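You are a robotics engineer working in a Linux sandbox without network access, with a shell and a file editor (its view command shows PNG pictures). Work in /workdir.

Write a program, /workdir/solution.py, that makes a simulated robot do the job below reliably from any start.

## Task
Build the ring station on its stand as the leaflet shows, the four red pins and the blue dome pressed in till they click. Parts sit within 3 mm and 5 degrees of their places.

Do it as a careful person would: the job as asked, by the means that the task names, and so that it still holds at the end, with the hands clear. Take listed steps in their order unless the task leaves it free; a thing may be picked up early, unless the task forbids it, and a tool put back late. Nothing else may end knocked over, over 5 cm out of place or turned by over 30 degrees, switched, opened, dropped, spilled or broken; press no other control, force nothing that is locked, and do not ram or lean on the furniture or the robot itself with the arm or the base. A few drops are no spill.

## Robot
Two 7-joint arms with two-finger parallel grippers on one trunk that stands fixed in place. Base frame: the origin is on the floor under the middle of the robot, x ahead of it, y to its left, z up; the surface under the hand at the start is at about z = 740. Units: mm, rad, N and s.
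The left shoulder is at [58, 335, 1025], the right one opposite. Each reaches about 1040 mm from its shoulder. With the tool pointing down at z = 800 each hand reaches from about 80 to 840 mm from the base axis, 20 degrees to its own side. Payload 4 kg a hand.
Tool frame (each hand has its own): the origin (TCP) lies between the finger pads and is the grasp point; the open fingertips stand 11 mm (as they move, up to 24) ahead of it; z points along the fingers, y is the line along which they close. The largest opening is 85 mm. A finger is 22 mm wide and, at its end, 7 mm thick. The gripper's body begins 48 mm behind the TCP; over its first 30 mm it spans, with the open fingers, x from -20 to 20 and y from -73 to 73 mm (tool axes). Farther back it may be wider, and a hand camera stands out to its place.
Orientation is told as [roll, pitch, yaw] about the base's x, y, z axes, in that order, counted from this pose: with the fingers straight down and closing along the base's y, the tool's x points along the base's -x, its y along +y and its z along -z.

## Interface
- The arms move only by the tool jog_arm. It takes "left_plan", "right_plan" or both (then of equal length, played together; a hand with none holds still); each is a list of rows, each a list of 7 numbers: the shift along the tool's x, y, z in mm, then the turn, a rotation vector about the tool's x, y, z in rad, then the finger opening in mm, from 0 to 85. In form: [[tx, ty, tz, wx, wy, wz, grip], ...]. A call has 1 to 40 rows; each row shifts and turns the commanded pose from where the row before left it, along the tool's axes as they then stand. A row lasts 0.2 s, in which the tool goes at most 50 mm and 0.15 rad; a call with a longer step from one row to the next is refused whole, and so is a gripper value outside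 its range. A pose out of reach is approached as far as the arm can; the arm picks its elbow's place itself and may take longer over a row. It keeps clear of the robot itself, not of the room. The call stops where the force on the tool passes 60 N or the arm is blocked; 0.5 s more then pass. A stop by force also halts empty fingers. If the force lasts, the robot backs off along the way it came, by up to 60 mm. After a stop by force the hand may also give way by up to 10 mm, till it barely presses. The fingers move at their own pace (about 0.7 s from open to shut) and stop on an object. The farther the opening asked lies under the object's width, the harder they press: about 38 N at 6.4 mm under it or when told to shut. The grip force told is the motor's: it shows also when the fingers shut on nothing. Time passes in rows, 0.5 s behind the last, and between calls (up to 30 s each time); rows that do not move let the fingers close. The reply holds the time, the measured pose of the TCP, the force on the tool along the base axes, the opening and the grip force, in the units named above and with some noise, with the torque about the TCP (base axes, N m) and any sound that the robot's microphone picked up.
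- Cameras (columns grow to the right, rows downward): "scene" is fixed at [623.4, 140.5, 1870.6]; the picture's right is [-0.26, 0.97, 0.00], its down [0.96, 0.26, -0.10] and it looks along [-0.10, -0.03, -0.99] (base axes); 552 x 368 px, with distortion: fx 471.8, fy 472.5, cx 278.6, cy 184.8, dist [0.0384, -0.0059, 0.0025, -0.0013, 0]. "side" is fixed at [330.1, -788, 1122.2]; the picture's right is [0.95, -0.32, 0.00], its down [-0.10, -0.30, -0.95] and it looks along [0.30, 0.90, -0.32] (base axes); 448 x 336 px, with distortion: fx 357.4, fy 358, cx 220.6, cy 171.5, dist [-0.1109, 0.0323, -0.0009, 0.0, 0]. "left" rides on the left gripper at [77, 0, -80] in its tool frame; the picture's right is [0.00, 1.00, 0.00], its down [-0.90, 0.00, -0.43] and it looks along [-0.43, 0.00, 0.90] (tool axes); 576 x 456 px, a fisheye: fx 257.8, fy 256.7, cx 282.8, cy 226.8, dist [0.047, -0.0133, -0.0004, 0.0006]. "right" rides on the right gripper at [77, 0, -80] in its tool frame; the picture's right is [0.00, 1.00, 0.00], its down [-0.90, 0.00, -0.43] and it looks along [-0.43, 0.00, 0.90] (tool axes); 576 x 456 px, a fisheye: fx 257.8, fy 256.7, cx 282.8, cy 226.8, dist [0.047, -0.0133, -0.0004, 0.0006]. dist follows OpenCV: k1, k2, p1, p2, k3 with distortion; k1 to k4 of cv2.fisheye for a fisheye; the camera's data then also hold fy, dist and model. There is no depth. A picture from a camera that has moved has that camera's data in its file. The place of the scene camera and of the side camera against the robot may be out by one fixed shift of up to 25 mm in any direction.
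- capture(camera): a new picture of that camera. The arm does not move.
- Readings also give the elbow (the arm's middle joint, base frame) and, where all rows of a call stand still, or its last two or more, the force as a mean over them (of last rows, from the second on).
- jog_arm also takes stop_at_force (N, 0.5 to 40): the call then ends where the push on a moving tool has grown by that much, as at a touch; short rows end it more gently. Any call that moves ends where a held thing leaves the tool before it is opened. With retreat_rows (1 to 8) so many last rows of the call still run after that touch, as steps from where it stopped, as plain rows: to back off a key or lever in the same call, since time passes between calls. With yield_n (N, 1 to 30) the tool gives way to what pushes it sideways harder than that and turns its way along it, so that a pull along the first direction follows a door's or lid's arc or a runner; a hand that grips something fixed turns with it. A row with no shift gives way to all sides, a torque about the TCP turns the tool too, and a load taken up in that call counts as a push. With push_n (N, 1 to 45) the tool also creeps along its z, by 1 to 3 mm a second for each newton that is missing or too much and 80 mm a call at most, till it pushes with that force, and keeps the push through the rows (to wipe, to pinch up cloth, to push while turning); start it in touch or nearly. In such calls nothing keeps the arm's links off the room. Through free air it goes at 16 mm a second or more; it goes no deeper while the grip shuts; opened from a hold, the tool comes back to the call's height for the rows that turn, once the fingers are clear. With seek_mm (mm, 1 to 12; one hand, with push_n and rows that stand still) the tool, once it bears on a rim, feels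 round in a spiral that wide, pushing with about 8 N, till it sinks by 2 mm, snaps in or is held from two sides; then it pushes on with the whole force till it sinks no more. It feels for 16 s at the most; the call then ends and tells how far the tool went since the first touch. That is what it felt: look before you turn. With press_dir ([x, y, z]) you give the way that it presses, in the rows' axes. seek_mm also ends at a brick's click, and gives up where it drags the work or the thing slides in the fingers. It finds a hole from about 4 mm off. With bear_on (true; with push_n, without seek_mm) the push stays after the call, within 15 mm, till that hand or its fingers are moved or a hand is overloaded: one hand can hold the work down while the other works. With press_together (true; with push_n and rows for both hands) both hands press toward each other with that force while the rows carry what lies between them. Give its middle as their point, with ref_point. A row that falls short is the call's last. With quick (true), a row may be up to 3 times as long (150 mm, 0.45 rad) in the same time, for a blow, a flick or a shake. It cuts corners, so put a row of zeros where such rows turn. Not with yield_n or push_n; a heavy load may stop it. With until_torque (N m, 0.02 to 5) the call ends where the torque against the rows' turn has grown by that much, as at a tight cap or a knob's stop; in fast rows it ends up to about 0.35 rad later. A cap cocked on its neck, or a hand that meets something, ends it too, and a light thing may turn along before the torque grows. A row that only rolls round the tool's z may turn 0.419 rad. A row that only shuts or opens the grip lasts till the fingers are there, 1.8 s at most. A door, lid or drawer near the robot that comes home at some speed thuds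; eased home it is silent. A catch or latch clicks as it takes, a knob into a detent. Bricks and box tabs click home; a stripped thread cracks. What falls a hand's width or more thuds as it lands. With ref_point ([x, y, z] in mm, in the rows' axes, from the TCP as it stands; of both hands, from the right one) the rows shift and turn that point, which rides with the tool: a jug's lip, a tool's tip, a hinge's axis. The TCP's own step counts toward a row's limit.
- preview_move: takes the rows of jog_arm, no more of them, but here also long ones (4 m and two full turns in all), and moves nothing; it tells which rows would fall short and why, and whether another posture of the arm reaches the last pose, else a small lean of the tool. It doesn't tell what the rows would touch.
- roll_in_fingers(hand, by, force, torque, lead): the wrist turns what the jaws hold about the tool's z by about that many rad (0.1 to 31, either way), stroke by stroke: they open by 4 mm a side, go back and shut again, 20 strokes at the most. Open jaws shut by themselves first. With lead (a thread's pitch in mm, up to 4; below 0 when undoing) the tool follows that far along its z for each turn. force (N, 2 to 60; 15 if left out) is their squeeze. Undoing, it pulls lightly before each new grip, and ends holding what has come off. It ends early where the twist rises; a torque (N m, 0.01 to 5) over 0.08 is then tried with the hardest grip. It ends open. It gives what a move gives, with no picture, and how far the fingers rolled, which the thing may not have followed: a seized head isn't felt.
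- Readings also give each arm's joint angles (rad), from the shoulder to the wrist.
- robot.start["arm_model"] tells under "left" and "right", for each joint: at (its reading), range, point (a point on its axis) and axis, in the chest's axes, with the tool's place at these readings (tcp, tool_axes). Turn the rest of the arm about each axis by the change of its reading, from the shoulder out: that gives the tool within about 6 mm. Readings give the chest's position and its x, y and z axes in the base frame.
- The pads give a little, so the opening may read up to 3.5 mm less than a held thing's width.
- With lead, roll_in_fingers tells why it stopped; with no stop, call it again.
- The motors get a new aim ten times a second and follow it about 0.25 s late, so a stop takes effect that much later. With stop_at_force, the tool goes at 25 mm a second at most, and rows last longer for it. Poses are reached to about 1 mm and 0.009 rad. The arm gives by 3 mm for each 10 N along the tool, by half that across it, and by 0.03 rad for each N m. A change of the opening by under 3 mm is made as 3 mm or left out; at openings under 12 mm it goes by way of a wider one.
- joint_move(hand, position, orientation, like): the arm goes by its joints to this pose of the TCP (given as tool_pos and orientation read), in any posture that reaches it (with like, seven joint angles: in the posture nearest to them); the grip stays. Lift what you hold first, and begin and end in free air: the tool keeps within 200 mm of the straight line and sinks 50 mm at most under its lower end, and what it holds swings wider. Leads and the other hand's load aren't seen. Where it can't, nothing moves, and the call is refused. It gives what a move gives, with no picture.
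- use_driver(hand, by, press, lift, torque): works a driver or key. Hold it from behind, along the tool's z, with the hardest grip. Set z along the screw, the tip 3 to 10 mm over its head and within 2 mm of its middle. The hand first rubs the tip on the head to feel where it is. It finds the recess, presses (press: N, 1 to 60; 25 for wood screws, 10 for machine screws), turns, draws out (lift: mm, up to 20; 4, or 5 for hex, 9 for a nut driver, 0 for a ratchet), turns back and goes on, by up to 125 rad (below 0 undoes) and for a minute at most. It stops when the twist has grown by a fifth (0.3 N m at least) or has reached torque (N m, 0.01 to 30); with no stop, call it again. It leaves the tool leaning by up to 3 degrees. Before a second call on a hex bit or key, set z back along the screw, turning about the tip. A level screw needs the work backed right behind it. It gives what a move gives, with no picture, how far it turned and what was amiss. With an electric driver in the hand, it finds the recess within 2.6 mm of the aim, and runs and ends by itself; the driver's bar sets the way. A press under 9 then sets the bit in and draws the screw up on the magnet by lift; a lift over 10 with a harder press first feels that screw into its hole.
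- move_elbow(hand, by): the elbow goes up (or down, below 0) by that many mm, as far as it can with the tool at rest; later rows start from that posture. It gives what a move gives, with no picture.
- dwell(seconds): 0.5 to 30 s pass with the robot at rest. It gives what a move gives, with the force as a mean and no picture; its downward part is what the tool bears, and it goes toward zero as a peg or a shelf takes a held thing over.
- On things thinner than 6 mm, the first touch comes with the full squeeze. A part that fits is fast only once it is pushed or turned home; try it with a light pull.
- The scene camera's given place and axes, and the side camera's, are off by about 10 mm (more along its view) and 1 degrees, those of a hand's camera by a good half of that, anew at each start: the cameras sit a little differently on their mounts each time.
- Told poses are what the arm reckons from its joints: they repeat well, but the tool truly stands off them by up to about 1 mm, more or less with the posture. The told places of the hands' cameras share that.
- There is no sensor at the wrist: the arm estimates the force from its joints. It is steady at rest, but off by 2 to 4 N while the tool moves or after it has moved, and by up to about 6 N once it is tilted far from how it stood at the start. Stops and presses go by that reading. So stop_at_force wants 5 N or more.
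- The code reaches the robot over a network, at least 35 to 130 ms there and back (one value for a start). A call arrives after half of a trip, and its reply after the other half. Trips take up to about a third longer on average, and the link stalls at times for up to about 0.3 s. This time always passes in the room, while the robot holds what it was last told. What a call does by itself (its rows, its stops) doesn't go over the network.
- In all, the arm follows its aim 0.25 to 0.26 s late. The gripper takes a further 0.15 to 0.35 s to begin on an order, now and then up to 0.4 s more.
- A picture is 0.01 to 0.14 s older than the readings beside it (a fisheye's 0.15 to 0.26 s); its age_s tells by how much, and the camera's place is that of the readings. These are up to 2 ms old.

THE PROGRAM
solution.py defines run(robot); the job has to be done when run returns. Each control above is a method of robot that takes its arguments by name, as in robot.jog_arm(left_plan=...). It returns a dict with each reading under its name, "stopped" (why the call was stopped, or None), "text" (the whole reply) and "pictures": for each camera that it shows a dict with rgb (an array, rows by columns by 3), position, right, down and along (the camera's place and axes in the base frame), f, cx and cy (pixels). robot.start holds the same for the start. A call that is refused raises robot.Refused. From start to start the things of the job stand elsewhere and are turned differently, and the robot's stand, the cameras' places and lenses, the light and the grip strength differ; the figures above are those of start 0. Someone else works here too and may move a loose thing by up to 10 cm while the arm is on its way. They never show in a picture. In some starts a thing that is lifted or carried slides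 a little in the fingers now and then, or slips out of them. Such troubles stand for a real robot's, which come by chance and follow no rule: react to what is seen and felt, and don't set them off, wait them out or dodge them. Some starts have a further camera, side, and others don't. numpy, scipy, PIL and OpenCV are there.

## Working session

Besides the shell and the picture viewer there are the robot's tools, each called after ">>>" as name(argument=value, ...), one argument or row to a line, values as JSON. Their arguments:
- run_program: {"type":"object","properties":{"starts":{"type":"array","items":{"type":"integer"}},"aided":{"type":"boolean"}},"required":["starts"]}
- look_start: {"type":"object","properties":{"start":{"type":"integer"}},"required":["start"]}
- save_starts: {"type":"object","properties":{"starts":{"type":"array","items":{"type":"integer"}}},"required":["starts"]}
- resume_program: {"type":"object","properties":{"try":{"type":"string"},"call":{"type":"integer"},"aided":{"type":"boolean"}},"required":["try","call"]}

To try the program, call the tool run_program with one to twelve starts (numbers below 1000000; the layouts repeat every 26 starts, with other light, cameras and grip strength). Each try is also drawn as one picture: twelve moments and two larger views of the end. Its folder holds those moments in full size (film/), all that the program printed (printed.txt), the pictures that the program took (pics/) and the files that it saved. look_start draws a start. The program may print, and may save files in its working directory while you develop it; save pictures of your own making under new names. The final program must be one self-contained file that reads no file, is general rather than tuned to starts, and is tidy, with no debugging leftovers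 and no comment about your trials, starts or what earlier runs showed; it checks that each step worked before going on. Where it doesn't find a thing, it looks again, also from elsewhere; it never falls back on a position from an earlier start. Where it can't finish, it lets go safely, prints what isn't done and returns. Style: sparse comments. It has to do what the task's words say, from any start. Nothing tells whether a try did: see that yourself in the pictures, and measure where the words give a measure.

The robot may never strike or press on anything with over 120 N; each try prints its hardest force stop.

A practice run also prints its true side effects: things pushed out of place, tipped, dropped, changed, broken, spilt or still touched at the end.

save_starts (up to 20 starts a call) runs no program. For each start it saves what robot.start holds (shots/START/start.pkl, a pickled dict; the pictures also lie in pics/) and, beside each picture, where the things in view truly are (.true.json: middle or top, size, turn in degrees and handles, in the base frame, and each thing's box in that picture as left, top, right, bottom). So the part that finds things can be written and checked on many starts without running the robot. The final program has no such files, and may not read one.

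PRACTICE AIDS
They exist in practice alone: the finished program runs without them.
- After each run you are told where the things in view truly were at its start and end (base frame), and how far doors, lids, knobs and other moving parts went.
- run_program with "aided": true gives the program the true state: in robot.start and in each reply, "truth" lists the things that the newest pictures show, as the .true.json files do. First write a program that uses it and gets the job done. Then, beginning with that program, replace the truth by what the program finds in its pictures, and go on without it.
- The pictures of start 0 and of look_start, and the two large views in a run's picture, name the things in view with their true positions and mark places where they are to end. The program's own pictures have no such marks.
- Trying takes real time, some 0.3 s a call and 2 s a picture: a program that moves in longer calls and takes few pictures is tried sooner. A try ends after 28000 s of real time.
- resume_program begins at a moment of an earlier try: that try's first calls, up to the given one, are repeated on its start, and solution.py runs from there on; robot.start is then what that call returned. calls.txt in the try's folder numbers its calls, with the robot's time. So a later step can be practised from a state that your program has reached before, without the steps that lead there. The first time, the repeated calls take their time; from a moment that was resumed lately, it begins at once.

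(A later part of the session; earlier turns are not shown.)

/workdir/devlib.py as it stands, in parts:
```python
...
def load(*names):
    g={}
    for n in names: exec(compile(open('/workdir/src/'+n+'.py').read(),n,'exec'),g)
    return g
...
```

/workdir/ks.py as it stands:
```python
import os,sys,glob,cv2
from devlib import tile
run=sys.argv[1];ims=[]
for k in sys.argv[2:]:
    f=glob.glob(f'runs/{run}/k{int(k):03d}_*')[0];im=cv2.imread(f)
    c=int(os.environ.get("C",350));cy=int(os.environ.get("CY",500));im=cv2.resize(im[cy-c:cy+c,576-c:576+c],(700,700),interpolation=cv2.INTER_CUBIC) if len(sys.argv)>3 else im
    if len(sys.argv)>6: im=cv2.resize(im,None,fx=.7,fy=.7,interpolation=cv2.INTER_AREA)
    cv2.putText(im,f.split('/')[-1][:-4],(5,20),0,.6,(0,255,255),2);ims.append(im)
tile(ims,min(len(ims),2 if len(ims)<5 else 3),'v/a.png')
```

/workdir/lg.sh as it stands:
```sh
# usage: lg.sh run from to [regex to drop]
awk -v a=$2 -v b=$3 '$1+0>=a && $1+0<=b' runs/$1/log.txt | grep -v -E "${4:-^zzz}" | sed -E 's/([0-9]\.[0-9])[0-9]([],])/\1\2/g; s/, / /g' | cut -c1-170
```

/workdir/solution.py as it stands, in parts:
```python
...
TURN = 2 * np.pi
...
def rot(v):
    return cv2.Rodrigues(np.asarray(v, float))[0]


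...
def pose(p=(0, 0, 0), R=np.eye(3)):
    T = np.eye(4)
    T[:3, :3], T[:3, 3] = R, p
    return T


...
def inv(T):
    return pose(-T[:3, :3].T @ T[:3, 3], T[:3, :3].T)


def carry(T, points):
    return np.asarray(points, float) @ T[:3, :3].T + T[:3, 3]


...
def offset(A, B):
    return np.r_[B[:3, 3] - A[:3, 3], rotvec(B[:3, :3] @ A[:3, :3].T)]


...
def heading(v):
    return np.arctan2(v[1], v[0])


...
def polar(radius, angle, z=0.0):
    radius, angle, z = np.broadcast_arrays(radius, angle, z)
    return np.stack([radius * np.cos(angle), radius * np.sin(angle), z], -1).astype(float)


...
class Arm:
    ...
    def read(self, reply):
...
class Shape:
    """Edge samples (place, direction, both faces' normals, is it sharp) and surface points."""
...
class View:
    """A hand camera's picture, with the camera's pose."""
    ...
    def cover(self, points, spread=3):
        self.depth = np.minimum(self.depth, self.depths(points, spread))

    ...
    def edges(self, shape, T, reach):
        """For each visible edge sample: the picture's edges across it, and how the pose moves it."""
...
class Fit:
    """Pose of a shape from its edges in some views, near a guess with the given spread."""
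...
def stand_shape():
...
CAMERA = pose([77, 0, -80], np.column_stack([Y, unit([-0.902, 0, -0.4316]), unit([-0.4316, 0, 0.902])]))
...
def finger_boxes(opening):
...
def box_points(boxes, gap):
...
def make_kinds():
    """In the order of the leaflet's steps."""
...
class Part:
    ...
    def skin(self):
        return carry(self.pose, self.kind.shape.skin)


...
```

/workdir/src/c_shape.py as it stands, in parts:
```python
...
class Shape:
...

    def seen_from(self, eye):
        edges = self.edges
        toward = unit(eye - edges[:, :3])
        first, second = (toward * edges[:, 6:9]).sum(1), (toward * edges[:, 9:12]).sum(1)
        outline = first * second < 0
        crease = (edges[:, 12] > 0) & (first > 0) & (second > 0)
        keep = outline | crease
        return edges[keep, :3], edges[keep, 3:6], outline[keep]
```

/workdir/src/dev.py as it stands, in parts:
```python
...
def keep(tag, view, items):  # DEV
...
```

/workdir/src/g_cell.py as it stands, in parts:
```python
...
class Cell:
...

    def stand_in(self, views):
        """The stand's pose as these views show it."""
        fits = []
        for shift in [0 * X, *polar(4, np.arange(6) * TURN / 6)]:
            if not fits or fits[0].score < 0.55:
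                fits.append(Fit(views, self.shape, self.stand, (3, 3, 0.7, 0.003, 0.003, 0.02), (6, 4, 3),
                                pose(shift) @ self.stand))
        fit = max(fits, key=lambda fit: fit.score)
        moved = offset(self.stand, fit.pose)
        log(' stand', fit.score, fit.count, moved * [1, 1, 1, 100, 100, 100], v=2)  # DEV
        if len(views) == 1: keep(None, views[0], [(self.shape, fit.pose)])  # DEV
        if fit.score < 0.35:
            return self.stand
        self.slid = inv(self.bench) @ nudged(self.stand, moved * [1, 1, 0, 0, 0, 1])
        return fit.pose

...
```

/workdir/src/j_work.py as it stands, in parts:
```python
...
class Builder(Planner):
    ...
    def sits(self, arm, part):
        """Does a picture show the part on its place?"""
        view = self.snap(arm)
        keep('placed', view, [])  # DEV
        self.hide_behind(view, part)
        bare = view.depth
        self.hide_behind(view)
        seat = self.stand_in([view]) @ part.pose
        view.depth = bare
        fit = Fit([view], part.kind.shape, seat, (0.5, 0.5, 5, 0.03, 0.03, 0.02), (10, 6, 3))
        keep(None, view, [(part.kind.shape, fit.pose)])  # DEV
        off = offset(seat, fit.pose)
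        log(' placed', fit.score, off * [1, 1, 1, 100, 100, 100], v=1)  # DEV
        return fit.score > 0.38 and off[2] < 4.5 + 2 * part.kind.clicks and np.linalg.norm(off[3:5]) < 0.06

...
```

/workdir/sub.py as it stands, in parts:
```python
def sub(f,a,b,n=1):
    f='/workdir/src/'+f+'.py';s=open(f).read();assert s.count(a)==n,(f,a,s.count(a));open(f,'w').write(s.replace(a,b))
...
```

View /workdir/v/a.png

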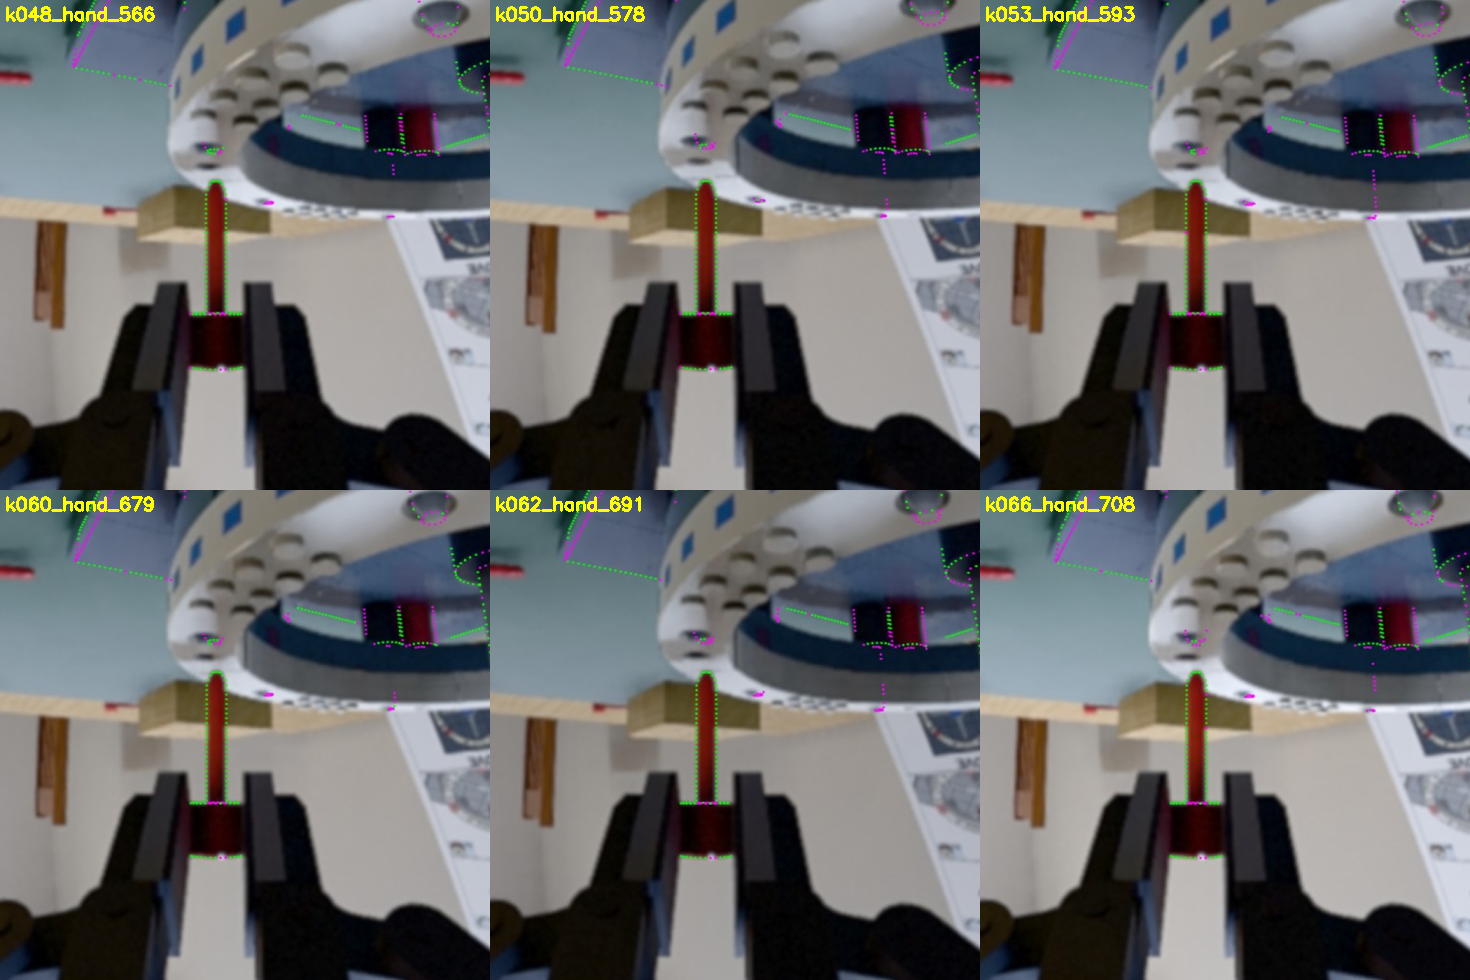

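```bash
cd /workdir && cat devlib.py sub.py rs.sh; ls runs/018_start106/pics | head -8; ls runs/018_start106/pics | wc -l; head -c 900 runs/018_start106/pics/$(ls runs/018_start106/pics | grep json | sed -n 30p); head -20 runs/018_start106/calls.txt | cut -c1-150
```

```text
import pickle,glob,json,sys,os,time
def load(*names):
    g={}
    for n in names: exec(compile(open('/workdir/src/'+n+'.py').read(),n,'exec'),g)
    return g
def overlay(g,view,items,scale=3,crop=None,gam=0.7,all=False):
    np,cv2=g['np'],g['cv2']
    im=(255*(np.clip(view.rgb,0,255)/255)**gam).astype(np.uint8)[...,::-1]
    im=cv2.resize(im,None,fx=scale,fy=scale,interpolation=cv2.INTER_CUBIC)
    pts=[]
    for sh,T in items:
        e=view.edges(sh,T,3)
        if e is None: continue
        px=view.project(g['carry'](T,e[4]));hit=(e[2]*np.exp(-.5*(e[1]/.9)**2)).max(1);pts.append(px)
        for p,h in zip((px+.5)*scale-.5,hit):
            cv2.circle(im,(int(p[0]*16),int(p[1]*16)),14,(0,255,0) if h>.4 else (255,0,255),-1,cv2.LINE_AA,4)
    if crop and pts:
        p=np.vstack(pts);c=(p.min(0)+p.max(0))/2*scale;w,h=crop
        x=int(np.clip(c[0]-w/2,0,im.shape[1]-w));y=int(np.clip(c[1]-h/2,0,im.shape[0]-h));im=im[y:y+h,x:x+w]
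    return im
def tile(ims,cols,out):
    import numpy as np,cv2
    h=max(i.shape[0] for i in ims);w=max(i.shape[1] for i in ims);rows=(len(ims)+cols-1)//cols
    M=np.zeros((rows*h,cols*w,3),np.uint8)
    for k,i in enumerate(ims): M[k//cols*h:k//cols*h+i.shape[0],k%cols*w:k%cols*w+i.shape[1]]=i
    cv2.imwrite(out,M)
def sub(f,a,b,n=1):
    f='/workdir/src/'+f+'.py';s=open(f).read();assert s.count(a)==n,(f,a,s.count(a));open(f,'w').write(s.replace(a,b))
def show(f): print(open('/workdir/src/'+f+'.py').read())
# usage: rs.sh run time  -> chooses the last checkpoint at or before that time, prints its call
cd /workdir; f=$(ls runs/$1/ck_*.pkl | sed -E 's/.*ck_(.*)\.pkl/\1/' | sort -n | awk -v t=$2 '$1<=t+0.6' | tail -1)
echo /workdir/runs/$1/ck_$f.pkl > resume.txt; grep " $f s dwell" runs/$1/calls.txt
000_left.json
000_left.png
000_right.json
000_right.png
000_scene.json
000_scene.png
000_side.json
000_side.png
268
{"position": [621.3, -62.0, 924.1], "right": [-0.7114, -0.7028, -0.0075], "down": [-0.6306, 0.6336, 0.4481], "along": [-0.3102, 0.3235, -0.8939], "f": 257.8, "cx": 282.8, "cy": 226.8, "fy": 256.7, "dist": [0.047, -0.0133, -0.0004, 0.0006], "model": "fisheye", "age_s": 0.257}1 5.0 s joint_move
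2 8.5 s joint_move
3 9.5 s dwell
4 9.6 s capture
5 16.3 s joint_move
6 17.3 s dwell
7 17.4 s capture
8 18.5 s jog_arm
9 23.0 s joint_move
10 23.9 s jog_arm
11 24.9 s dwell
12 24.9 s capture
13 31.6 s joint_move
14 32.7 s dwell
15 32.8 s capture
16 39.2 s joint_move
17 40.3 s dwell
18 40.3 s capture
19 42.1 s jog_arm
20 43.2 s dwell
```

```bash
cd /workdir && cat > vset.py <<'E'
import glob,json,pickle,re,os
import numpy as np,cv2
def pictures(run):
    caps=[float(l.split()[1]) for l in open(run+'/calls.txt') if l.split()[3]=='capture']
    fs=sorted(f for f in glob.glob(run+'/pics/*.json') if not os.path.basename(f).startswith('000_') and 'true' not in f)
    return caps,fs
def picture(f):
    d=json.load(open(f));d['rgb']=cv2.imread(f[:-5]+'.png')[...,::-1];return d
def ck(run,t):
    fs=sorted(glob.glob(run+'/ck_*.pkl'),key=lambda f:float(f.split('ck_')[1][:-4]))
    fs=[f for f in fs if float(f.split('ck_')[1][:-4])<=t]
    return pickle.load(open(fs[-1],'rb'))
E
ls runs/018_start106/pics | sed -n 9,16p; grep -c capture runs/018_start106/calls.txt; python -c "
from vset import *
c,f=pictures('runs/018_start106');print(len(c),len(f))"
```

```text
005_right.json
005_right.png
009_right.json
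009_right.png
015_right.json
015_right.png
019_right.json
019_right.png
130
130 130
```

```bash
cd /workdir && cat > t11.py <<'E'
import sys,os,glob
os.environ['OMP_NUM_THREADS']='1'
os.chdir('/tmp');exec(open('/workdir/solution.py').read());os.chdir('/workdir')
from vset import *
import time
kinds=make_kinds();shape=stand_shape()
def joined(placed):
    s=Shape();s.edges=[shape.edges];s.skin=[shape.skin]
    for k,T in placed:
        if k in (0,1,3):
            e=kinds[k].shape.edges;R=T[:3,:3]
            s.edges.append(np.c_[carry(T,e[:,:3]),e[:,3:6]@R.T,e[:,6:9]@R.T,e[:,9:12]@R.T,e[:,12]]);s.skin.append(carry(T,kinds[k].shape.skin))
    s.edges=np.vstack(s.edges);s.skin=np.vstack(s.skin);return s
for run in sys.argv[1:]:
    run='runs/'+run;caps,fs=pictures(run)
    hands=[float(f[:-4].split('_')[-1]) for f in sorted(glob.glob(run+'/k*_hand_*.jpg'))]
    for t in hands:
        i=int(np.argmin(np.abs(np.array(caps)-t)));d=ck(run,t)
        if len(d['placed'])<8: continue
        side=fs[i].split('_')[-1][:-5];a=d['arms'][side=='right']
        v=View(picture(fs[i]),a['mount']);tool=v.told@inv(CAMERA)
        st=pose(a['stand'][:3,3],rot(heading(a['stand'][:3,0])*Z))@d['slid']
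        if np.linalg.norm((tool[:3,3]-st[:3,3])[:2])>140: continue
        v.cover(carry(tool,box_points(finger_boxes(14 if len(d['placed'])<13 else 40),1.5)))
        for k,T in d['placed']: v.cover(carry(st@T,kinds[k].shape.skin))
        out=[]
        for sh in (shape,joined(d['placed'])):
            t0=time.time();fits=[Fit([v],sh,st,(3,3,.7,.003,.003,.02),(6,4,3),pose(s)@st) for s in [0*X,*polar(4,np.arange(6)*TURN/6)]]
            b=max(fits,key=lambda f:f.score);o=offset(st,b.pose);near=sum(np.linalg.norm(offset(b.pose,f.pose)[:2])<.5 for f in fits)
            out.append('%.2f %4d (%d,%s) [%5.1f %5.1f %5.1f %5.1f] %.1fs'%(b.score,b.count,near,b is fits[0] or np.linalg.norm(offset(b.pose,fits[0].pose)[:2])<.5,*o[:3],o[5]*100,time.time()-t0))
        print(run[-3:],int(t),side[0],len(d['placed']),' | '.join(out).replace('True','y').replace('False','n'),flush=True)
E
(python t11.py 018_start106 > /tmp/a.txt &  python t11.py 018_start105 > /tmp/b.txt; wait); cat /tmp/a.txt /tmp/b.txt
```

```text
106 564 r 8 0.48  512 (3,n) [  3.2  -0.7  -1.0   0.7] 0.2s | 0.61 1541 (5,y) [  0.3   0.7   0.3  -0.4] 0.4s
106 566 r 8 0.48  505 (3,n) [  2.9  -0.8  -0.8   0.6] 0.2s | 0.59 1487 (5,y) [  0.2   0.4   0.3  -0.4] 0.4s
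106 576 r 8 0.48  505 (3,n) [  2.8  -0.7  -0.7   0.6] 0.2s | 0.57 1490 (4,y) [  0.1   0.4   0.2  -0.3] 0.4s
106 578 r 8 0.48  523 (3,n) [  2.8  -0.7  -0.8   0.5] 0.2s | 0.59 1482 (4,y) [ -0.0   0.5   0.2  -0.2] 0.4s
106 588 r 8 0.49  519 (3,n) [  3.0  -0.9  -0.8   0.5] 0.2s | 0.60 1500 (5,y) [  0.2   0.3   0.3  -0.3] 0.4s
106 591 r 8 0.47  516 (3,n) [  2.9  -1.0  -0.7   0.5] 0.2s | 0.59 1492 (5,y) [  0.3   0.0   0.2  -0.1] 0.4s
106 593 r 8 0.49  508 (3,n) [  3.1  -0.7  -0.9   0.5] 0.3s | 0.59 1462 (5,y) [  0.3   0.5   0.1  -0.3] 0.4s
106 676 r 8 0.47  563 (4,y) [ -0.2   0.2  -1.0   0.0] 0.2s | 0.57 1608 (3,n) [ -3.0   1.4   0.6  -1.0] 0.4s
106 679 r 8 0.46  554 (3,y) [  0.1  -0.1  -1.0  -0.1] 0.3s | 0.56 1585 (4,y) [ -2.7   1.1   0.3  -0.9] 0.4s
106 688 r 8 0.44  552 (2,y) [ -0.3   0.0  -0.8  -0.0] 0.2s | 0.55 1584 (3,n) [ -3.1   1.2   0.1  -0.8] 0.4s
106 691 r 8 0.44  573 (3,y) [ -0.0  -0.1  -0.7  -0.1] 0.2s | 0.55 1602 (3,n) [ -2.8   1.2   0.3  -1.0] 0.4s
106 700 r 8 0.47  557 (2,y) [ -0.2  -0.2  -0.9   0.1] 0.2s | 0.56 1637 (3,n) [ -3.0   1.1   0.3  -1.0] 0.4s
106 703 r 8 0.46  556 (4,y) [  0.0  -0.2  -0.9  -0.0] 0.2s | 0.56 1565 (3,n) [ -2.7   0.9   0.1  -0.9] 0.4s
106 706 r 8 0.44  565 (2,y) [ -0.1   0.0  -0.9  -0.0] 0.2s | 0.56 1578 (3,n) [ -2.8   1.3   0.1  -0.9] 0.4s
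106 708 r 8 0.46  556 (3,y) [ -0.0  -0.1  -0.8  -0.0] 0.2s | 0.57 1559 (3,n) [ -2.7   1.1   0.2  -1.0] 0.4s
106 796 l 8 0.51   48 (1,n) [ -4.3   3.3   0.0   2.1] 0.2s | 0.64   96 (3,y) [ -2.8   0.5   0.1  -0.1] 0.2s
106 798 l 8 0.58   60 (6,y) [ -2.6   0.7   0.1  -0.3] 0.2s | 0.65  108 (4,y) [ -2.7   0.9   0.1  -0.3] 0.2s
106 801 l 8 0.69   60 (4,y) [ -2.7   1.0   0.1  -0.4] 0.2s | 0.68  114 (4,y) [ -2.8   0.9   0.1  -0.5] 0.2s
106 916 l 9 0.52  690 (7,y) [ -0.6   0.6  -0.1  -0.1] 0.2s | 0.64 1650 (7,y) [ -0.6   0.1  -0.0  -0.0] 0.4s
106 918 l 9 0.50  639 (7,y) [ -0.5   0.7   0.1  -0.0] 0.2s | 0.63 1545 (7,y) [ -0.6   0.2   0.0   0.1] 0.4s
106 989 r 10 0.65  481 (7,y) [  0.3  -0.0   0.6   0.1] 0.2s | 0.74 1447 (7,y) [  0.2  -0.1   0.5   0.1] 0.6s
106 992 r 10 0.64  473 (7,y) [  0.2   0.1   0.5   0.1] 0.2s | 0.73 1468 (7,y) [  0.1   0.1   0.3   0.1] 0.4s
106 1056 r 11 0.55   89 (7,y) [  0.1  -0.9   0.2   0.2] 0.2s | 0.56  273 (7,y) [  0.2  -0.8   0.1   0.1] 0.2s
106 1058 r 11 0.62  112 (5,y) [  0.6  -0.5   0.3  -0.2] 0.2s | 0.62  357 (7,y) [  0.4  -0.5   0.2   0.0] 0.3s
106 1161 l 12 0.47  343 (6,y) [ -0.8  -0.3   0.2   0.4] 0.2s | 0.58 1515 (7,y) [ -0.8  -0.0   0.4   0.3] 0.4s
106 1163 l 12 0.48  351 (6,y) [ -0.7   0.1   0.4   0.1] 0.2s | 0.58 1525 (5,y) [ -0.6   0.3   0.2  -0.1] 0.5s
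106 1196 l 13 0.52  453 (6,y) [  0.0  -0.2   0.2   0.2] 0.2s | 0.61 1733 (7,y) [  0.2  -0.2   0.3  -0.2] 0.5s
106 1198 l 13 0.49  442 (5,y) [  0.1  -0.0   0.2   0.2] 0.2s | 0.59 1704 (7,y) [  0.2   0.0   0.3  -0.1] 0.5s
106 1237 r 14 0.52  405 (7,y) [ -0.3  -0.5   0.6  -0.1] 0.2s | 0.61 1461 (7,y) [ -0.1  -0.1   0.2  -0.4] 0.5s
106 1240 r 14 0.51  407 (7,y) [ -0.1  -0.5   0.5  -0.1] 0.2s | 0.62 1478 (7,y) [  0.1  -0.1   0.2  -0.4] 0.5s
105 435 r 8 0.57  485 (4,y) [  0.3  -0.1   0.5  -0.1] 0.4s | 0.64 1274 (6,y) [  0.6  -0.4   0.4  -0.5] 0.4s
105 437 r 8 0.56  499 (4,y) [  0.1  -0.1   0.3  -0.1] 0.2s | 0.63 1303 (5,y) [  0.7  -0.5   0.2  -0.6] 0.4s
105 500 r 9 0.44  837 (4,y) [ -0.9   1.1  -0.0   0.0] 0.3s | 0.60 1626 (7,y) [  0.2  -0.4   0.4  -0.1] 0.4s
105 502 r 9 0.44  710 (1,n) [  5.2   1.8   0.8  -0.7] 0.3s | 0.58 1488 (5,y) [ -0.1  -0.4   0.2  -0.3] 0.4s
105 512 r 9 0.45  734 (2,y) [ -0.6   0.9  -0.7  -0.1] 0.5s | 0.59 1407 (7,y) [  0.1  -0.3   0.2  -0.3] 0.4s
105 515 r 9 0.44  788 (4,n) [ -1.3   1.2  -0.1   0.2] 0.3s | 0.58 1484 (7,y) [ -0.0  -0.4   0.1  -0.2] 0.4s
105 517 r 9 0.44  697 (1,n) [  5.5   1.8   0.6  -0.6] 0.2s | 0.57 1485 (5,y) [ -0.1  -0.2   0.1  -0.2] 0.4s
105 528 r 9 0.43  841 (3,n) [ -1.5   1.3   0.4  -0.1] 0.3s | 0.58 1599 (7,y) [ -0.1  -0.5   0.4  -0.1] 0.7s
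105 530 r 9 0.46  776 (4,y) [ -0.9   0.9  -0.6   0.0] 0.2s | 0.58 1486 (6,y) [ -0.0  -0.3   0.1  -0.2] 0.4s
105 533 r 9 0.43  702 (1,n) [  5.0   1.9   0.5  -0.7] 0.2s | 0.58 1459 (6,y) [ -0.1  -0.4  -0.1  -0.3] 0.4s
105 611 l 9 0.50  254 (5,y) [  1.5  -1.7   0.3   0.1] 0.3s | 0.69  946 (7,y) [  1.4  -1.8  -0.1   0.5] 0.4s
105 614 l 9 0.50  245 (5,y) [  1.5  -1.8   0.4   0.1] 0.2s | 0.71  916 (7,y) [  1.4  -1.8   0.1   0.3] 0.4s
105 685 r 10 0.41  780 (5,y) [ -0.7   1.5  -0.1  -1.0] 0.3s | 0.57 1625 (6,y) [  0.1   0.5  -0.2  -0.2] 0.4s
105 687 r 10 0.43  731 (1,n) [ -0.1   0.5   0.1  -0.3] 0.3s | 0.57 1487 (6,y) [ -0.1   0.4   0.0  -0.4] 0.5s
105 690 r 10 0.44  783 (3,y) [ -0.7   1.6  -0.5   0.2] 0.3s | 0.57 1500 (6,y) [  0.1   0.1  -0.0  -0.3] 0.4s
105 821 r 11 0.60  606 (5,y) [ -0.1   1.0  -0.1   0.1] 0.2s | 0.68 1493 (7,y) [ -0.1   1.1  -0.3   0.1] 0.4s
105 823 r 11 0.58  553 (5,y) [ -0.2   1.0   0.2   0.2] 0.3s | 0.66 1391 (6,y) [ -0.3   1.0   0.2   0.2] 0.5s
105 886 l 12 0.54  323 (7,y) [ -0.1   0.0   0.8   0.1] 0.2s | 0.60 1482 (6,y) [  0.3  -0.2   0.4   0.1] 0.4s
105 889 l 12 0.50  317 (7,y) [ -0.2  -0.3   0.7   0.1] 0.3s | 0.61 1467 (5,y) [  0.2  -0.4   0.3  -0.0] 0.4s
105 926 l 13 0.60  421 (4,y) [  0.4   0.2   0.4   0.3] 0.2s | 0.64 1680 (6,y) [  0.6   0.2   0.3   0.3] 0.5s
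105 929 l 13 0.61  509 (4,y) [  0.3   0.1   0.2   0.3] 0.2s | 0.63 1608 (7,y) [  0.4   0.2   0.0   0.3] 0.5s
105 1001 r 14 0.57  364 (5,y) [ -0.1   0.1   0.5  -0.1] 0.3s | 0.63 1464 (7,y) [  0.1  -0.1   0.1  -0.1] 0.7s
105 1003 r 14 0.54  369 (5,y) [ -0.1   0.1   0.7  -0.1] 0.2s | 0.66 1465 (7,y) [  0.0  -0.0   0.5  -0.0] 0.5s
```

```bash
cd /workdir && cat > /tmp/e1.py <<'E'
import sys;sys.path.insert(0,'/workdir')
from sub import sub
sub('c_shape','''    def seen_from(self, eye):''','''    def joined(self, others):
        """This shape together with others, each in its pose."""
        whole = Shape()
        whole.edges = np.vstack([self.edges] + [
            np.c_[carry(T, shape.edges[:, :3]), shape.edges[:, 3:12] @ np.kron(np.eye(3), T[:3, :3].T), shape.edges[:, 12]]
            for shape, T in others])
        whole.skin = np.vstack([self.skin] + [carry(T, shape.skin) for shape, T in others])
        return whole

    def seen_from(self, eye):''')
sub('g_cell','''    def stand_in(self, views):
        """The stand's pose as these views show it."""
        fits = []
        for shift in [0 * X, *polar(4, np.arange(6) * TURN / 6)]:
            if not fits or fits[0].score < 0.55:
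                fits.append(Fit(views, self.shape, self.stand, (3, 3, 0.7, 0.003, 0.003, 0.02), (6, 4, 3),
                                pose(shift) @ self.stand))
        fit = max(fits, key=lambda fit: fit.score)
''','''    def stand_in(self, views, without=None):
        """The stand's pose as these views show it, and the beams and the cross on it."""
        shape = self.shape.joined([(part.kind.shape, part.pose) for part in self.placed
                                   if part is not without and part.kind.order <= 4])
        fit = max((Fit(views, shape, self.stand, (3, 3, 0.7, 0.003, 0.003, 0.02), (6, 4, 3), pose(shift) @ self.stand)
                   for shift in [0 * X, *polar(4, np.arange(6) * TURN / 6)]), key=lambda fit: fit.score)
''')
sub('g_cell','''keep(None, views[0], [(self.shape, fit.pose)])''','''keep(None, views[0], [(shape, fit.pose)])''')
sub('j_work','seat = self.stand_in([view]) @ part.pose','seat = self.stand_in([view], part) @ part.pose')
E
python /tmp/e1.py; sh lg.sh 018_start104 640 880 "step|hand|stand|miss" | cut -c1-190; sh lg.sh 018_start101 395 470 "step|hand|stand|miss"; sh lg.sh 018_start106 245 500 "step|hand|stand|miss|feel|took|placed"
```

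```text
644  feel 8 [-0.5 -0.1 0.2] [-0.7 0.4 -0.3] False
669 truth []
669 rummage red pin [(np.float64(0.75) [403.0 -6.0 747.0]) (np.float64(0.75) [403.0 -6.0 747.0]) (np.float64(0.75) [403.0 -6.0 747.0])]
669 found red pin [402.7 -6.3 746.6] 0.0
669 plan red pin right cost 0.67 g 6 from [387.3 -6.2 767.2] [0.5 -0.0 -0.8] 25.75 to [558.9 161.3 833.1] [0.8 0.2 -0.5] tilt 1.57
683  feel 8 [0.0 0.4 0.0] [-1.5 1.2 0.8] False
685  took [1.2 0.1 -0.5] opening 13.7 33.8 [-1.3 1.4 0.6]
686 refused 2 it found no way there; nothing moved [1.1 0.5 -0.0 2.1 1.2 0.5 0.8] [1.0 0.7 0.0 1.6 1.7 0.6 -2.2]
708  feel 8 [-0.4 -0.6 -4.3] [-3.7 -0.9 7.3] False
742  press right [0.0 0.0 -1.0] True 0.31 14.8
745 plan red pin right cost 5.53 g 13 from [738.3 -345.2 765.7] [0.6 0.4 -0.6] 18.75 to [547.0 72.7 835.6] [0.3 -0.6 -0.7] tilt 1.57
757 TROUBLE the red pin does not lie as expected
762 plan red pin right cost 7.39 g 78 from [760.7 -330.8 765.5] [0.1 -0.1 -0.9] 54.08 to [402.0 10.7 765.3] [0.3 -0.3 -0.8] tilt 0.0
779 TROUBLE the red pin does not lie as expected
784 plan red pin right cost 7.8 g 13 from [737.8 -344.3 765.6] [0.6 0.4 -0.6] 18.75 to [551.4 36.8 835.6] [0.1 0.6 -0.7] tilt 1.57
801 TROUBLE the red pin does not lie as expected
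806 plan red pin right cost 13.06 g 61 from [761.3 -332.5 764.6] [0.0 0.0 -1.0] 54.08 to [407.7 6.0 765.0] [0.0 -0.2 -0.9] tilt 0.0
817 TROUBLE the red pin does not lie as expected
822 plan red pin right cost 20.48 g 119 from [750.8 -339.4 766.5] [0.0 0.0 -0.9] 35.74 to [403.8 -6.0 766.7] [-0.1 0.2 -0.9] tilt 0.0
833  feel 8 [-0.1 0.1 -0.2] [-0.9 -0.2 -0.1] False
834  took [-1.0 -0.7 -2.1] opening 17.6 33.8 [-0.5 -0.9 -0.1]
842  feel 8 [0.2 0.2 -0.5] [-1.1 -0.8 0.8] False
868 truth []
868 rummage red pin [(np.float64(0.74) [382.0 17.0 747.0]) (np.float64(0.74) [382.0 17.0 748.0]) (np.float64(0.74) [382.0 17.0 748.0])]
868 found red pin [382.3 16.7 747.5] 0.0
868 plan red pin left cost 0.69 g 6 from [378.6 1.6 768.2] [0.1 0.5 -0.8] 25.75 to [537.3 50.4 834.1] [0.8 0.2 -0.5] tilt 1.57
396  feel 12 [-0.2 0.0 -1.7] [-1.1 -0.2 3.8] False
400  placed 0.83 [0.0 -0.0 -0.5 -0.1 -1.5 0.3]
401 plan red pin left cost 1.75 g 9 from [792.0 20.3 777.1] [0.5 0.1 -0.8] 21.75 to [633.2 187.2 832.9] [-0.2 -0.8 -0.5] tilt 1.57
414 TROUBLE the red pin does not lie as expected
420 plan red pin right cost 4.56 g 5 from [795.5 19.7 776.7] [0.3 0.1 -0.9] 25.75 to [460.0 10.0 768.0] [-0.0 -0.3 -0.9] tilt 0.0
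433 TROUBLE the red pin does not lie as expected
439 plan red pin left cost 2.56 g 9 from [793.1 20.9 777.1] [0.5 0.1 -0.8] 21.75 to [633.2 187.2 832.9] [-0.2 -0.8 -0.5] tilt 1.57
453  feel 8 [-1.0 -0.1 -0.4] [-0.6 -0.4 0.4] False
455  took [0.4 -1.7 -0.0] opening 14.1 41.8 [-0.8 -0.3 0.4]
250 plan white beam left cost 0.08 g 0 from [507.6 -170.8 774.9] [0.0 -0.0 -1.0] 28.9 to [622.9 -30.2 819.5] [0.0 0.0 -1.0] tilt 0.0
260 lost white beam [514.8 -167.1 755.3] 0.14 0.0
260   mirrored white beam -1.87
260 found white beam [544.9 -164.1 755.3] 0.0
260 TROUBLE the white beam does not lie as expected
265 plan white beam left cost 0.08 g 0 from [537.6 -167.9 774.8] [0.0 0.0 -1.0] 28.9 to [623.2 -29.7 819.5] [0.0 0.0 -1.0] tilt 0.0
292 plan white beam right cost 0.25 g 1 from [613.7 -211.8 775.0] [0.0 0.0 -1.0] 28.9 to [543.4 50.0 819.5] [0.0 0.0 -1.0] tilt 0.0
331 plan white beam right cost 0.66 g 5 from [677.6 -138.1 776.9] [0.0 -0.2 -0.9] 29.26 to [618.5 129.3 821.7] [0.3 0.0 -0.9] tilt 0.0
370 plan white beam right cost 6.87 g 37 from [843.1 -299.5 767.8] [0.2 0.2 -0.9] 29.0 to [328.6 12.0 767.9] [-0.2 0.1 -0.9] tilt 0.0
394   slid 0.76 [-1.6 1.0 2.4 -0.0 3.4 -2.7] apart 0.89
402 plan white beam left cost 0.59 g 2 from [374.2 0.6 767.9] [-0.3 0.0 -0.9] 29.26 to [702.6 53.7 821.7] [0.0 -0.3 -0.9] tilt 0.0
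411 lost white beam [370.0 8.5 746.2] 0.79 0.25
411 TROUBLE the white beam does not lie as expected
437 truth []
437 rummage grey beam [(np.float64(0.69) [371.0 9.0 746.0]) (np.float64(0.69) [371.0 9.0 746.0]) (np.float64(0.69) [371.0 9.0 746.0])]
437   mirrored white beam -1.95
437 found white beam [370.9 9.0 746.1] 0.0
437 plan white beam left cost 0.59 g 2 from [375.2 1.2 767.9] [-0.3 -0.0 -0.9] 29.26 to [703.0 54.1 821.7] [-0.0 -0.3 -0.9] tilt 0.0
454 lost white beam [370.9 9.0 746.1] 0.76 0.24
454 TROUBLE the white beam does not lie as expected
481 truth []
481 rummage grey beam [(np.float64(0.73) [371.0 9.0 746.0]) (np.float64(0.73) [371.0 9.0 746.0]) (np.float64(0.73) [371.0 9.0 746.0])]
481   mirrored white beam -2.16
481 found white beam [370.8 9.1 746.1] 0.0
481 plan white beam right cost 1.35 g 12 from [355.6 2.4 767.9] [0.2 -0.0 -0.9] 29.21 to [701.6 34.6 821.7] [0.0 0.2 -0.9] tilt 0.0
```

```bash
cd /workdir && ls runs/018_start106 | grep -E 'k0(2[89]|3[0-9])'; C=440 CY=456 python ks.py 018_start106 31 32 33 34
```

```text
k028_placed_368.jpg
k029_pick_381.jpg
k030_hand_394.jpg
k031_down_401.jpg
k032_pick_411.jpg
k033_rum_437.jpg
k034_rum_437.jpg
k035_rum_437.jpg
k036_rum_437.jpg
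k037_pick_454.jpg
k038_rum_481.jpg
k039_rum_481.jpg
```

View /workdir/v/a.png

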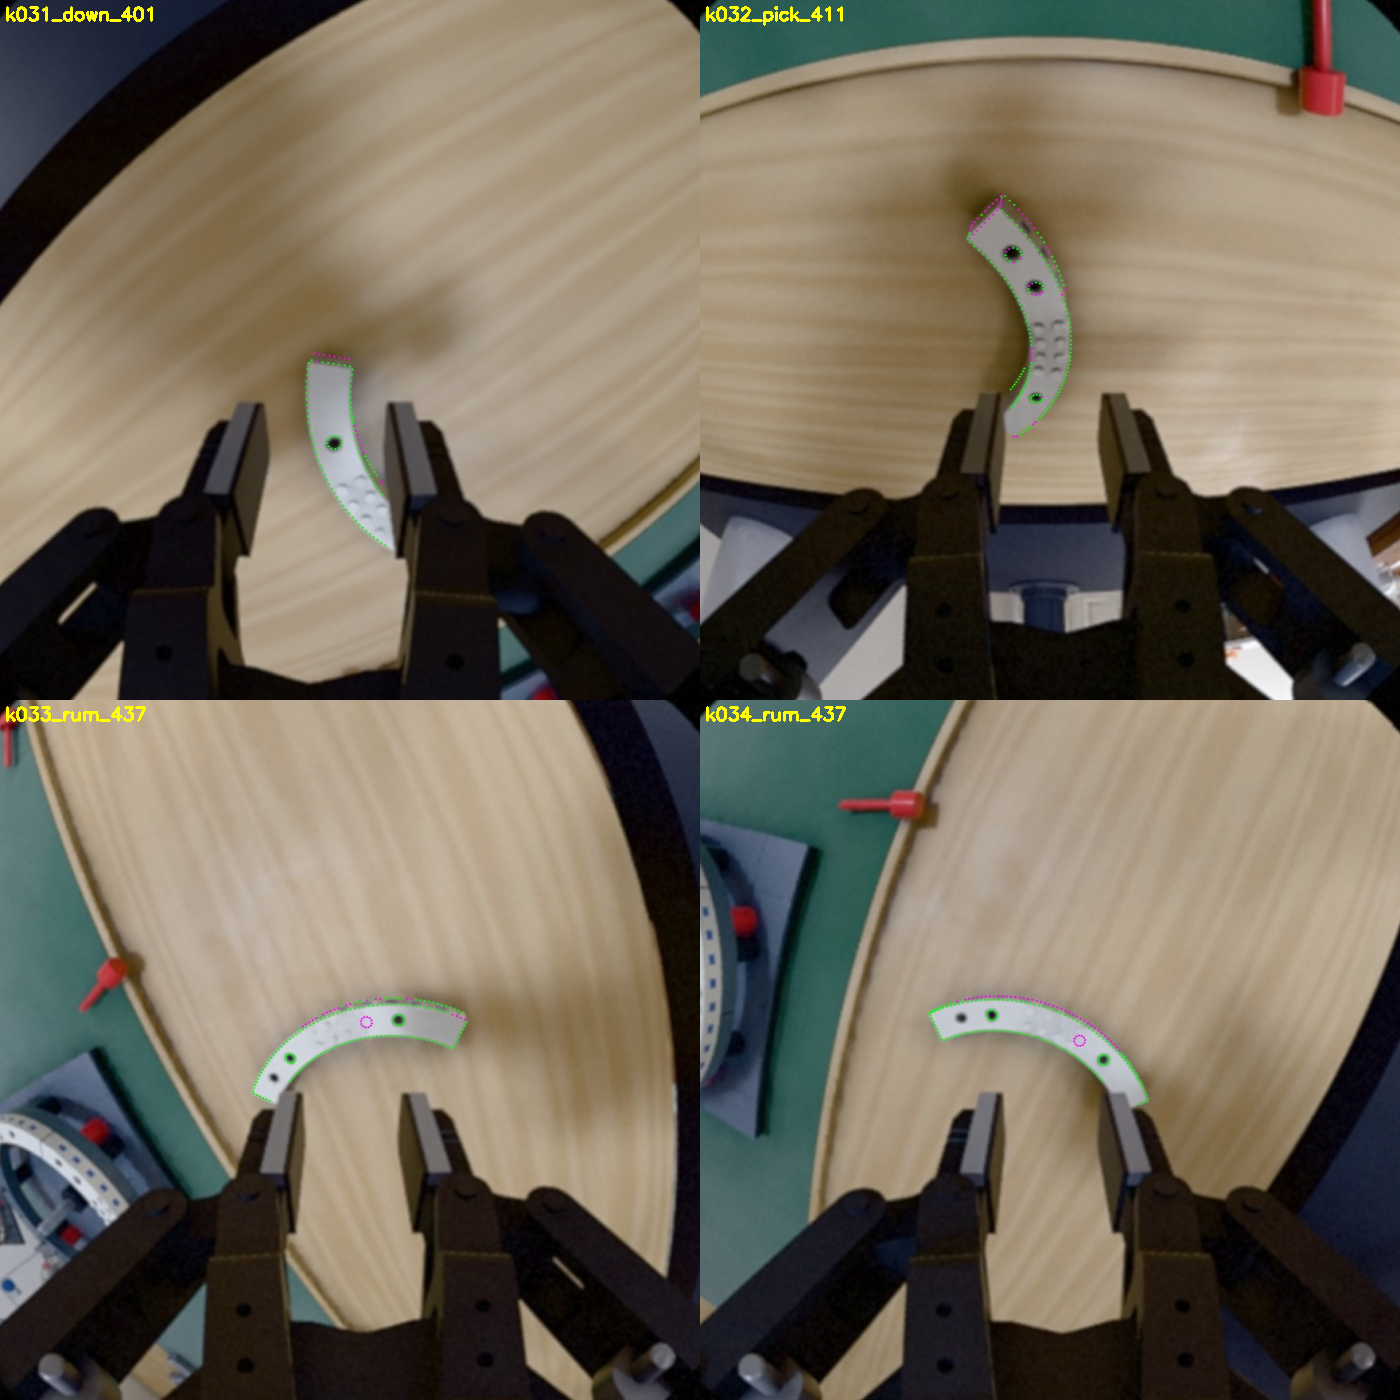

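```bash
cd /workdir && sh lg.sh 018_start102 265 350 "step|hand|stand|miss"; echo; sh lg.sh 018_start105 940 1000 "step|hand|stand|miss"; echo;  sh lg.sh 018_start106 1090 1160 "step|hand|stand|miss"; echo; sh lg.sh 018_start108 220 265 "step"; echo;  sh lg.sh 018_start103 870 1054 "step|stand"; ls runs/018_start108 | grep hand_24; ls runs/018_start103 | grep -E '(hand|placed|rum)_(8[89]|9[0-4])'
```

```text
265  placed 0.71 [0.4 0.1 -0.5 -2.3 -0.2 0.4]
266 plan white beam right cost 0.24 g 0 from [449.3 -21.3 774.4] [0.0 -0.0 -0.9] 28.9 to [621.9 -130.5 819.3] [0.0 0.0 -1.0] tilt 0.0
280  feel 8 [0.1 -1.1 -5.3] [-0.8 -0.4 0.7] True
281 TROUBLE the fingers met something at the white beam
315 truth []
315 rummage grey beam [(np.float64(0.78) [404.0 19.0 746.0]) (np.float64(0.78) [404.0 19.0 746.0]) (np.float64(0.78) [404.0 19.0 746.0])]
345 rummage grey beam [(np.float64(0.69) [406.0 20.0 747.0]) (np.float64(0.69) [406.0 20.0 747.0]) (np.float64(0.69) [406.0 20.0 747.0])]
345   mirrored white beam -1.37
345 found white beam [405.6 19.6 746.9] 0.0
345 plan white beam right cost 0.24 g 0 from [407.9 27.3 766.5] [0.0 0.0 -1.0] 28.9 to [623.0 -129.9 820.3] [0.0 0.0 -1.0] tilt 0.0

940  placed 0.82 [-0.1 -0.1 -0.3 -0.0 0.2 -0.1]
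941 plan blue dome right cost 0.01 g 0 from [644.5 -320.1 774.2] [0.0 0.0 -1.0] 43.6 to [672.5 -49.9 844.1] [0.0 0.0 -1.0] tilt 0.0
955  feel 8 [0.6 0.5 -3.1] [0.9 0.0 -0.4] False
958 TROUBLE the fingers met something at the blue dome
982 truth []
982 rummage blue dome [(np.float64(0.93) [645.0 -320.0 757.0]) (np.float64(0.93) [645.0 -320.0 757.0]) (np.float64(0.93) [645.0 -320.0 757.0])]
982 found blue dome [644.8 -319.6 757.0] 0.0
982 plan blue dome right cost 0.02 g 0 from [644.9 -319.8 774.0] [0.0 0.0 -1.0] 43.6 to [672.5 -49.1 844.4] [0.0 0.0 -1.0] tilt 0.0
995  feel 8 [-0.1 -0.0 0.5] [2.3 1.0 -0.7] False
997  took [0.1 0.0 0.7] opening 31.5 41.3 [2.2 1.0 -0.8]

1098  press left [0.0 0.0 -1.0] True 0.18 15.2
1100 plan spoke cross left cost 1.05 g 0 from [715.8 390.9 775.0] [0.0 -0.0 -1.0] 28.0 to [593.9 50.2 806.7] [0.0 0.0 -1.0] tilt 0.0
1110  feel 8 [-0.5 1.2 -3.1] [-0.2 -2.0 -0.6] False
1112 TROUBLE the fingers met something at the spoke cross
1136 truth []
1136 rummage spoke cross [(np.float64(0.76) [746.0 393.0 756.0]) (np.float64(0.76) [745.0 393.0 756.0]) (np.float64(0.76) [746.0 393.0 756.0])]
1136 found spoke cross [745.9 393.3 755.6] 0.0
1136 plan spoke cross left cost 1.05 g 0 from [715.8 390.6 775.2] [-0.0 0.0 -1.0] 28.0 to [593.9 50.2 806.7] [0.0 0.0 -1.0] tilt 0.0
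1155  feel 8 [-0.4 -0.2 0.7] [0.2 -2.7 0.2] False
1156  took [-0.0 0.0 -0.1] opening 15.6 38.4 [0.2 -2.6 0.4]

220 plan grey beam left cost 3.74 g 38 from [516.0 117.3 774.2] [0.1 0.2 -0.9] 29.16 to [594.3 110.3 808.7] [0.0 0.2 -0.9] tilt 0.0
232  feel 8 [-0.5 -0.0 -0.0] [0.5 0.2 1.8] False
234  took [-0.0 1.7 -1.2] opening 16.8 41.0 [0.6 -0.2 1.8]
241  hand 0.52 75 [-1.2 0.7 -1.3 0.0 -1.7 -2.1]
241   slid 0.57 [-0.1 1.2 -1.8 0.1 -0.1 -3.7] apart 1.42
241  stand 0.72 792 [0.0 0.5 -0.1 -0.0 0.2 0.1]
241  miss [1.0 -0.5 -42.6 -1.5 0.9 -1.6]
244  hand 0.52 75 [-1.3 0.7 -1.1 0.0 -1.7 -2.3]
244   slid 0.6 [7.1 0.6 14.6 -0.0 46.5 -2.2] apart 40.62
244  stand 0.68 754 [0.1 -0.0 -0.1 0.0 0.1 -0.0]
244  miss [0.5 3.5 -13.8 47.7 -9.5 -1.1]
247  hand 0.33 48 [0.7 0.3 0.3 -0.0 1.1 0.2]
247   slid 0.74 [-8.7 0.4 -15.6 0.0 -48.0 -1.3] apart 42.64
247  stand 0.58 797 [-0.3 -0.2 0.1 -0.3 0.1 0.0]
247  miss [0.7 3.6 -48.5 -46.8 11.0 0.3]
251  hand 0.59 75 [0.2 0.3 0.3 -0.0 0.8 -0.6]
251  stand 0.72 721 [0.1 0.2 -0.2 -0.0 0.1 0.0]
251  miss [0.3 0.4 -31.3 0.4 -0.1 -0.5]
257  feel 12 [0.0 -0.9 -0.4] [0.3 -2.1 0.4] False
260  stand 0.68 743 [-0.5 -0.5 -0.0 0.0 0.1 0.6]
260  placed 0.63 [-0.0 0.0 -0.8 0.2 -0.4 0.2]
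262 plan white beam left cost 0.25 g 0 from [419.7 121.5 765.0] [-0.0 0.0 -1.0] 28.9 to [672.9 19.8 819.3] [0.0 0.0 -1.0] tilt 0.0

881  feel 8 [1.1 0.3 -1.9] [0.2 -0.3 0.2] False
883  took [-1.3 2.5 0.4] opening 31.9 34.0 [0.1 -0.5 0.2]
890  hand 0.68 62 [-0.4 0.2 -0.8 -0.0 -0.3 -0.0]
890   slid 0.77 [-3.9 0.5 -2.2 0.1 -44.5 -5.7] apart 11.32
890  miss [1.5 4.2 -20.3 41.8 -14.0 -4.4]
893  hand 0.74 79 [0.8 0.3 -0.2 -0.0 0.7 -0.0]
893   slid 0.91 [2.7 0.3 -0.9 0.1 18.5 -1.6] apart 5.74
893  miss [-1.0 0.0 -15.8 -15.6 9.1 -0.5]
896  hand 0.89 55 [-0.0 -0.0 -0.1 -0.0 0.7 -0.0]
896  miss [0.4 0.2 -12.5 -1.1 0.2 0.4]
900  feel 12 [0.9 -0.1 -8.0] [0.4 -0.8 0.7] True
904  wiggle [-0.4 -0.0 -0.2] [-1.4 -4.0 9.7] None
907  hand 0.89 55 [0.0 -0.0 -0.2 0.0 0.5 0.0]
907  miss [0.0 -0.2 -10.6 0.1 -0.2 -0.0]
909  hand 0.89 55 [0.0 -0.0 -0.1 0.0 0.5 0.0]
909  miss [0.0 0.2 -12.9 0.1 -0.2 -0.1]
912  feel 12 [-0.3 -0.3 -0.6] [-0.3 -3.4 9.5] False
916  placed 0.16 [-0.6 0.5 4.7 -1.8 -2.4 0.0]
916 TROUBLE the blue dome does not sit on its place
946 truth []
946 rummage blue dome [(np.float64(0.59) [628.0 107.0 833.0]) (np.float64(0.59) [628.0 107.0 833.0]) (np.float64(0.59) [628.0 107.0 833.0])]
946 found blue dome [627.6 107.0 833.4] 0.22
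946 plan blue dome left cost 7.22 g 18 from [632.3 115.0 849.0] [-0.2 -0.4 -0.8] 43.6 to [402.8 -2.6 766.7] [-0.1 0.1 -0.9] tilt 0.11
962  feel 8 [0.1 0.1 1.3] [0.9 -0.2 -1.6] False
963  took [-0.3 -0.5 -0.2] opening 32.4 34.2 [0.4 -0.3 -1.3]
963  loose [0.0 0.0 0.0]
967  feel 7 [1.2 -0.0 0.6] [0.3 0.3 -2.0] False
977  feel 8 [-0.3 0.2 -0.5] [2.1 0.0 1.3] False
1000 truth []
1000 rummage blue dome [(np.float64(0.83) [400.0 -1.0 747.0]) (np.float64(0.83) [400.0 -1.0 747.0]) (np.float64(0.83) [400.0 -1.0 747.0])]
1000 found blue dome [399.9 -1.0 747.3] 0.0
1000 plan blue dome left cost 0.02 g 0 from [400.1 -1.0 764.4] [0.0 0.0 -1.0] 43.6 to [623.5 100.8 843.8] [0.0 0.0 -1.0] tilt 0.0
1014  feel 8 [0.3 -0.3 0.2] [1.5 -1.6 0.3] False
1016  took [-0.3 0.1 -0.4] opening 31.9 33.7 [1.5 -1.6 0.3]
1020  hand 0.72 73 [1.8 0.1 1.5 0.0 0.0 0.0]
1020   slid 0.78 [1.0 0.0 4.5 0.0 10.6 -0.0] apart 3.67
1020  miss [-2.0 0.0 -20.2 -0.4 0.0 -0.0]
1022  hand 0.8 72 [1.8 0.1 1.5 -0.0 0.1 0.0]
1022  miss [0.6 0.1 -12.0 0.3 -0.1 -0.1]
1026  feel 12 [-0.3 0.1 -4.5] [0.7 -1.0 7.7] False
1030  wiggle [0.4 -0.1 4.4] [1.4 -1.5 9.9] None
1033  hand 0.76 72 [1.8 0.2 1.5 0.0 0.0 0.0]
1033  miss [-1.1 0.8 -12.1 -0.2 0.5 -0.0]
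1035  hand 0.79 73 [1.8 0.1 1.5 0.0 0.1 0.0]
1035  miss [-0.5 -0.3 -13.0 0.2 -0.6 -0.0]
1038  feel 12 [-0.4 -0.1 0.2] [1.5 -0.1 6.2] False
1042  placed 0.86 [0.1 0.2 1.8 -0.4 0.4 0.0]
1054  press left [0.0 0.0 -1.0] True 1.14 15.5
k013_hand_241.jpg
k014_hand_244.jpg
k015_hand_247.jpg
k067_hand_890.jpg
k068_hand_893.jpg
k069_hand_896.jpg
k070_hand_907.jpg
k071_hand_909.jpg
k072_placed_916.jpg
k073_rum_946.jpg
k074_rum_946.jpg
k075_rum_946.jpg
k076_rum_946.jpg
rum_946.pkl
```

```bash
cd /workdir && C=200 CY=500 python ks.py 018_start103 67 68 69 71 72 73; cp v/a.png v/b.png; C=330 CY=480 python ks.py 018_start108 12 13 14 15 16 17; sh lg.sh 018_start103 860 884
```

```text
862  feel 12 [-0.7 -1.0 -1.0] [1.6 -1.6 -0.6] False
865  stand 0.63 384 [-0.3 -0.1 0.6 -0.1 -0.0 -0.1]
865  placed 0.84 [0.2 -0.0 -0.6 0.8 1.9 -0.1]
866 plan blue dome right cost 2.2 g 6 from [786.8 -230.2 772.3] [0.0 0.2 -0.9] 43.6 to [619.4 92.5 845.7] [0.2 0.5 -0.8] tilt 0.0
881  feel 8 [1.1 0.3 -1.9] [0.2 -0.3 0.2] False
883  took [-1.3 2.5 0.4] opening 31.9 34.0 [0.1 -0.5 0.2]
```

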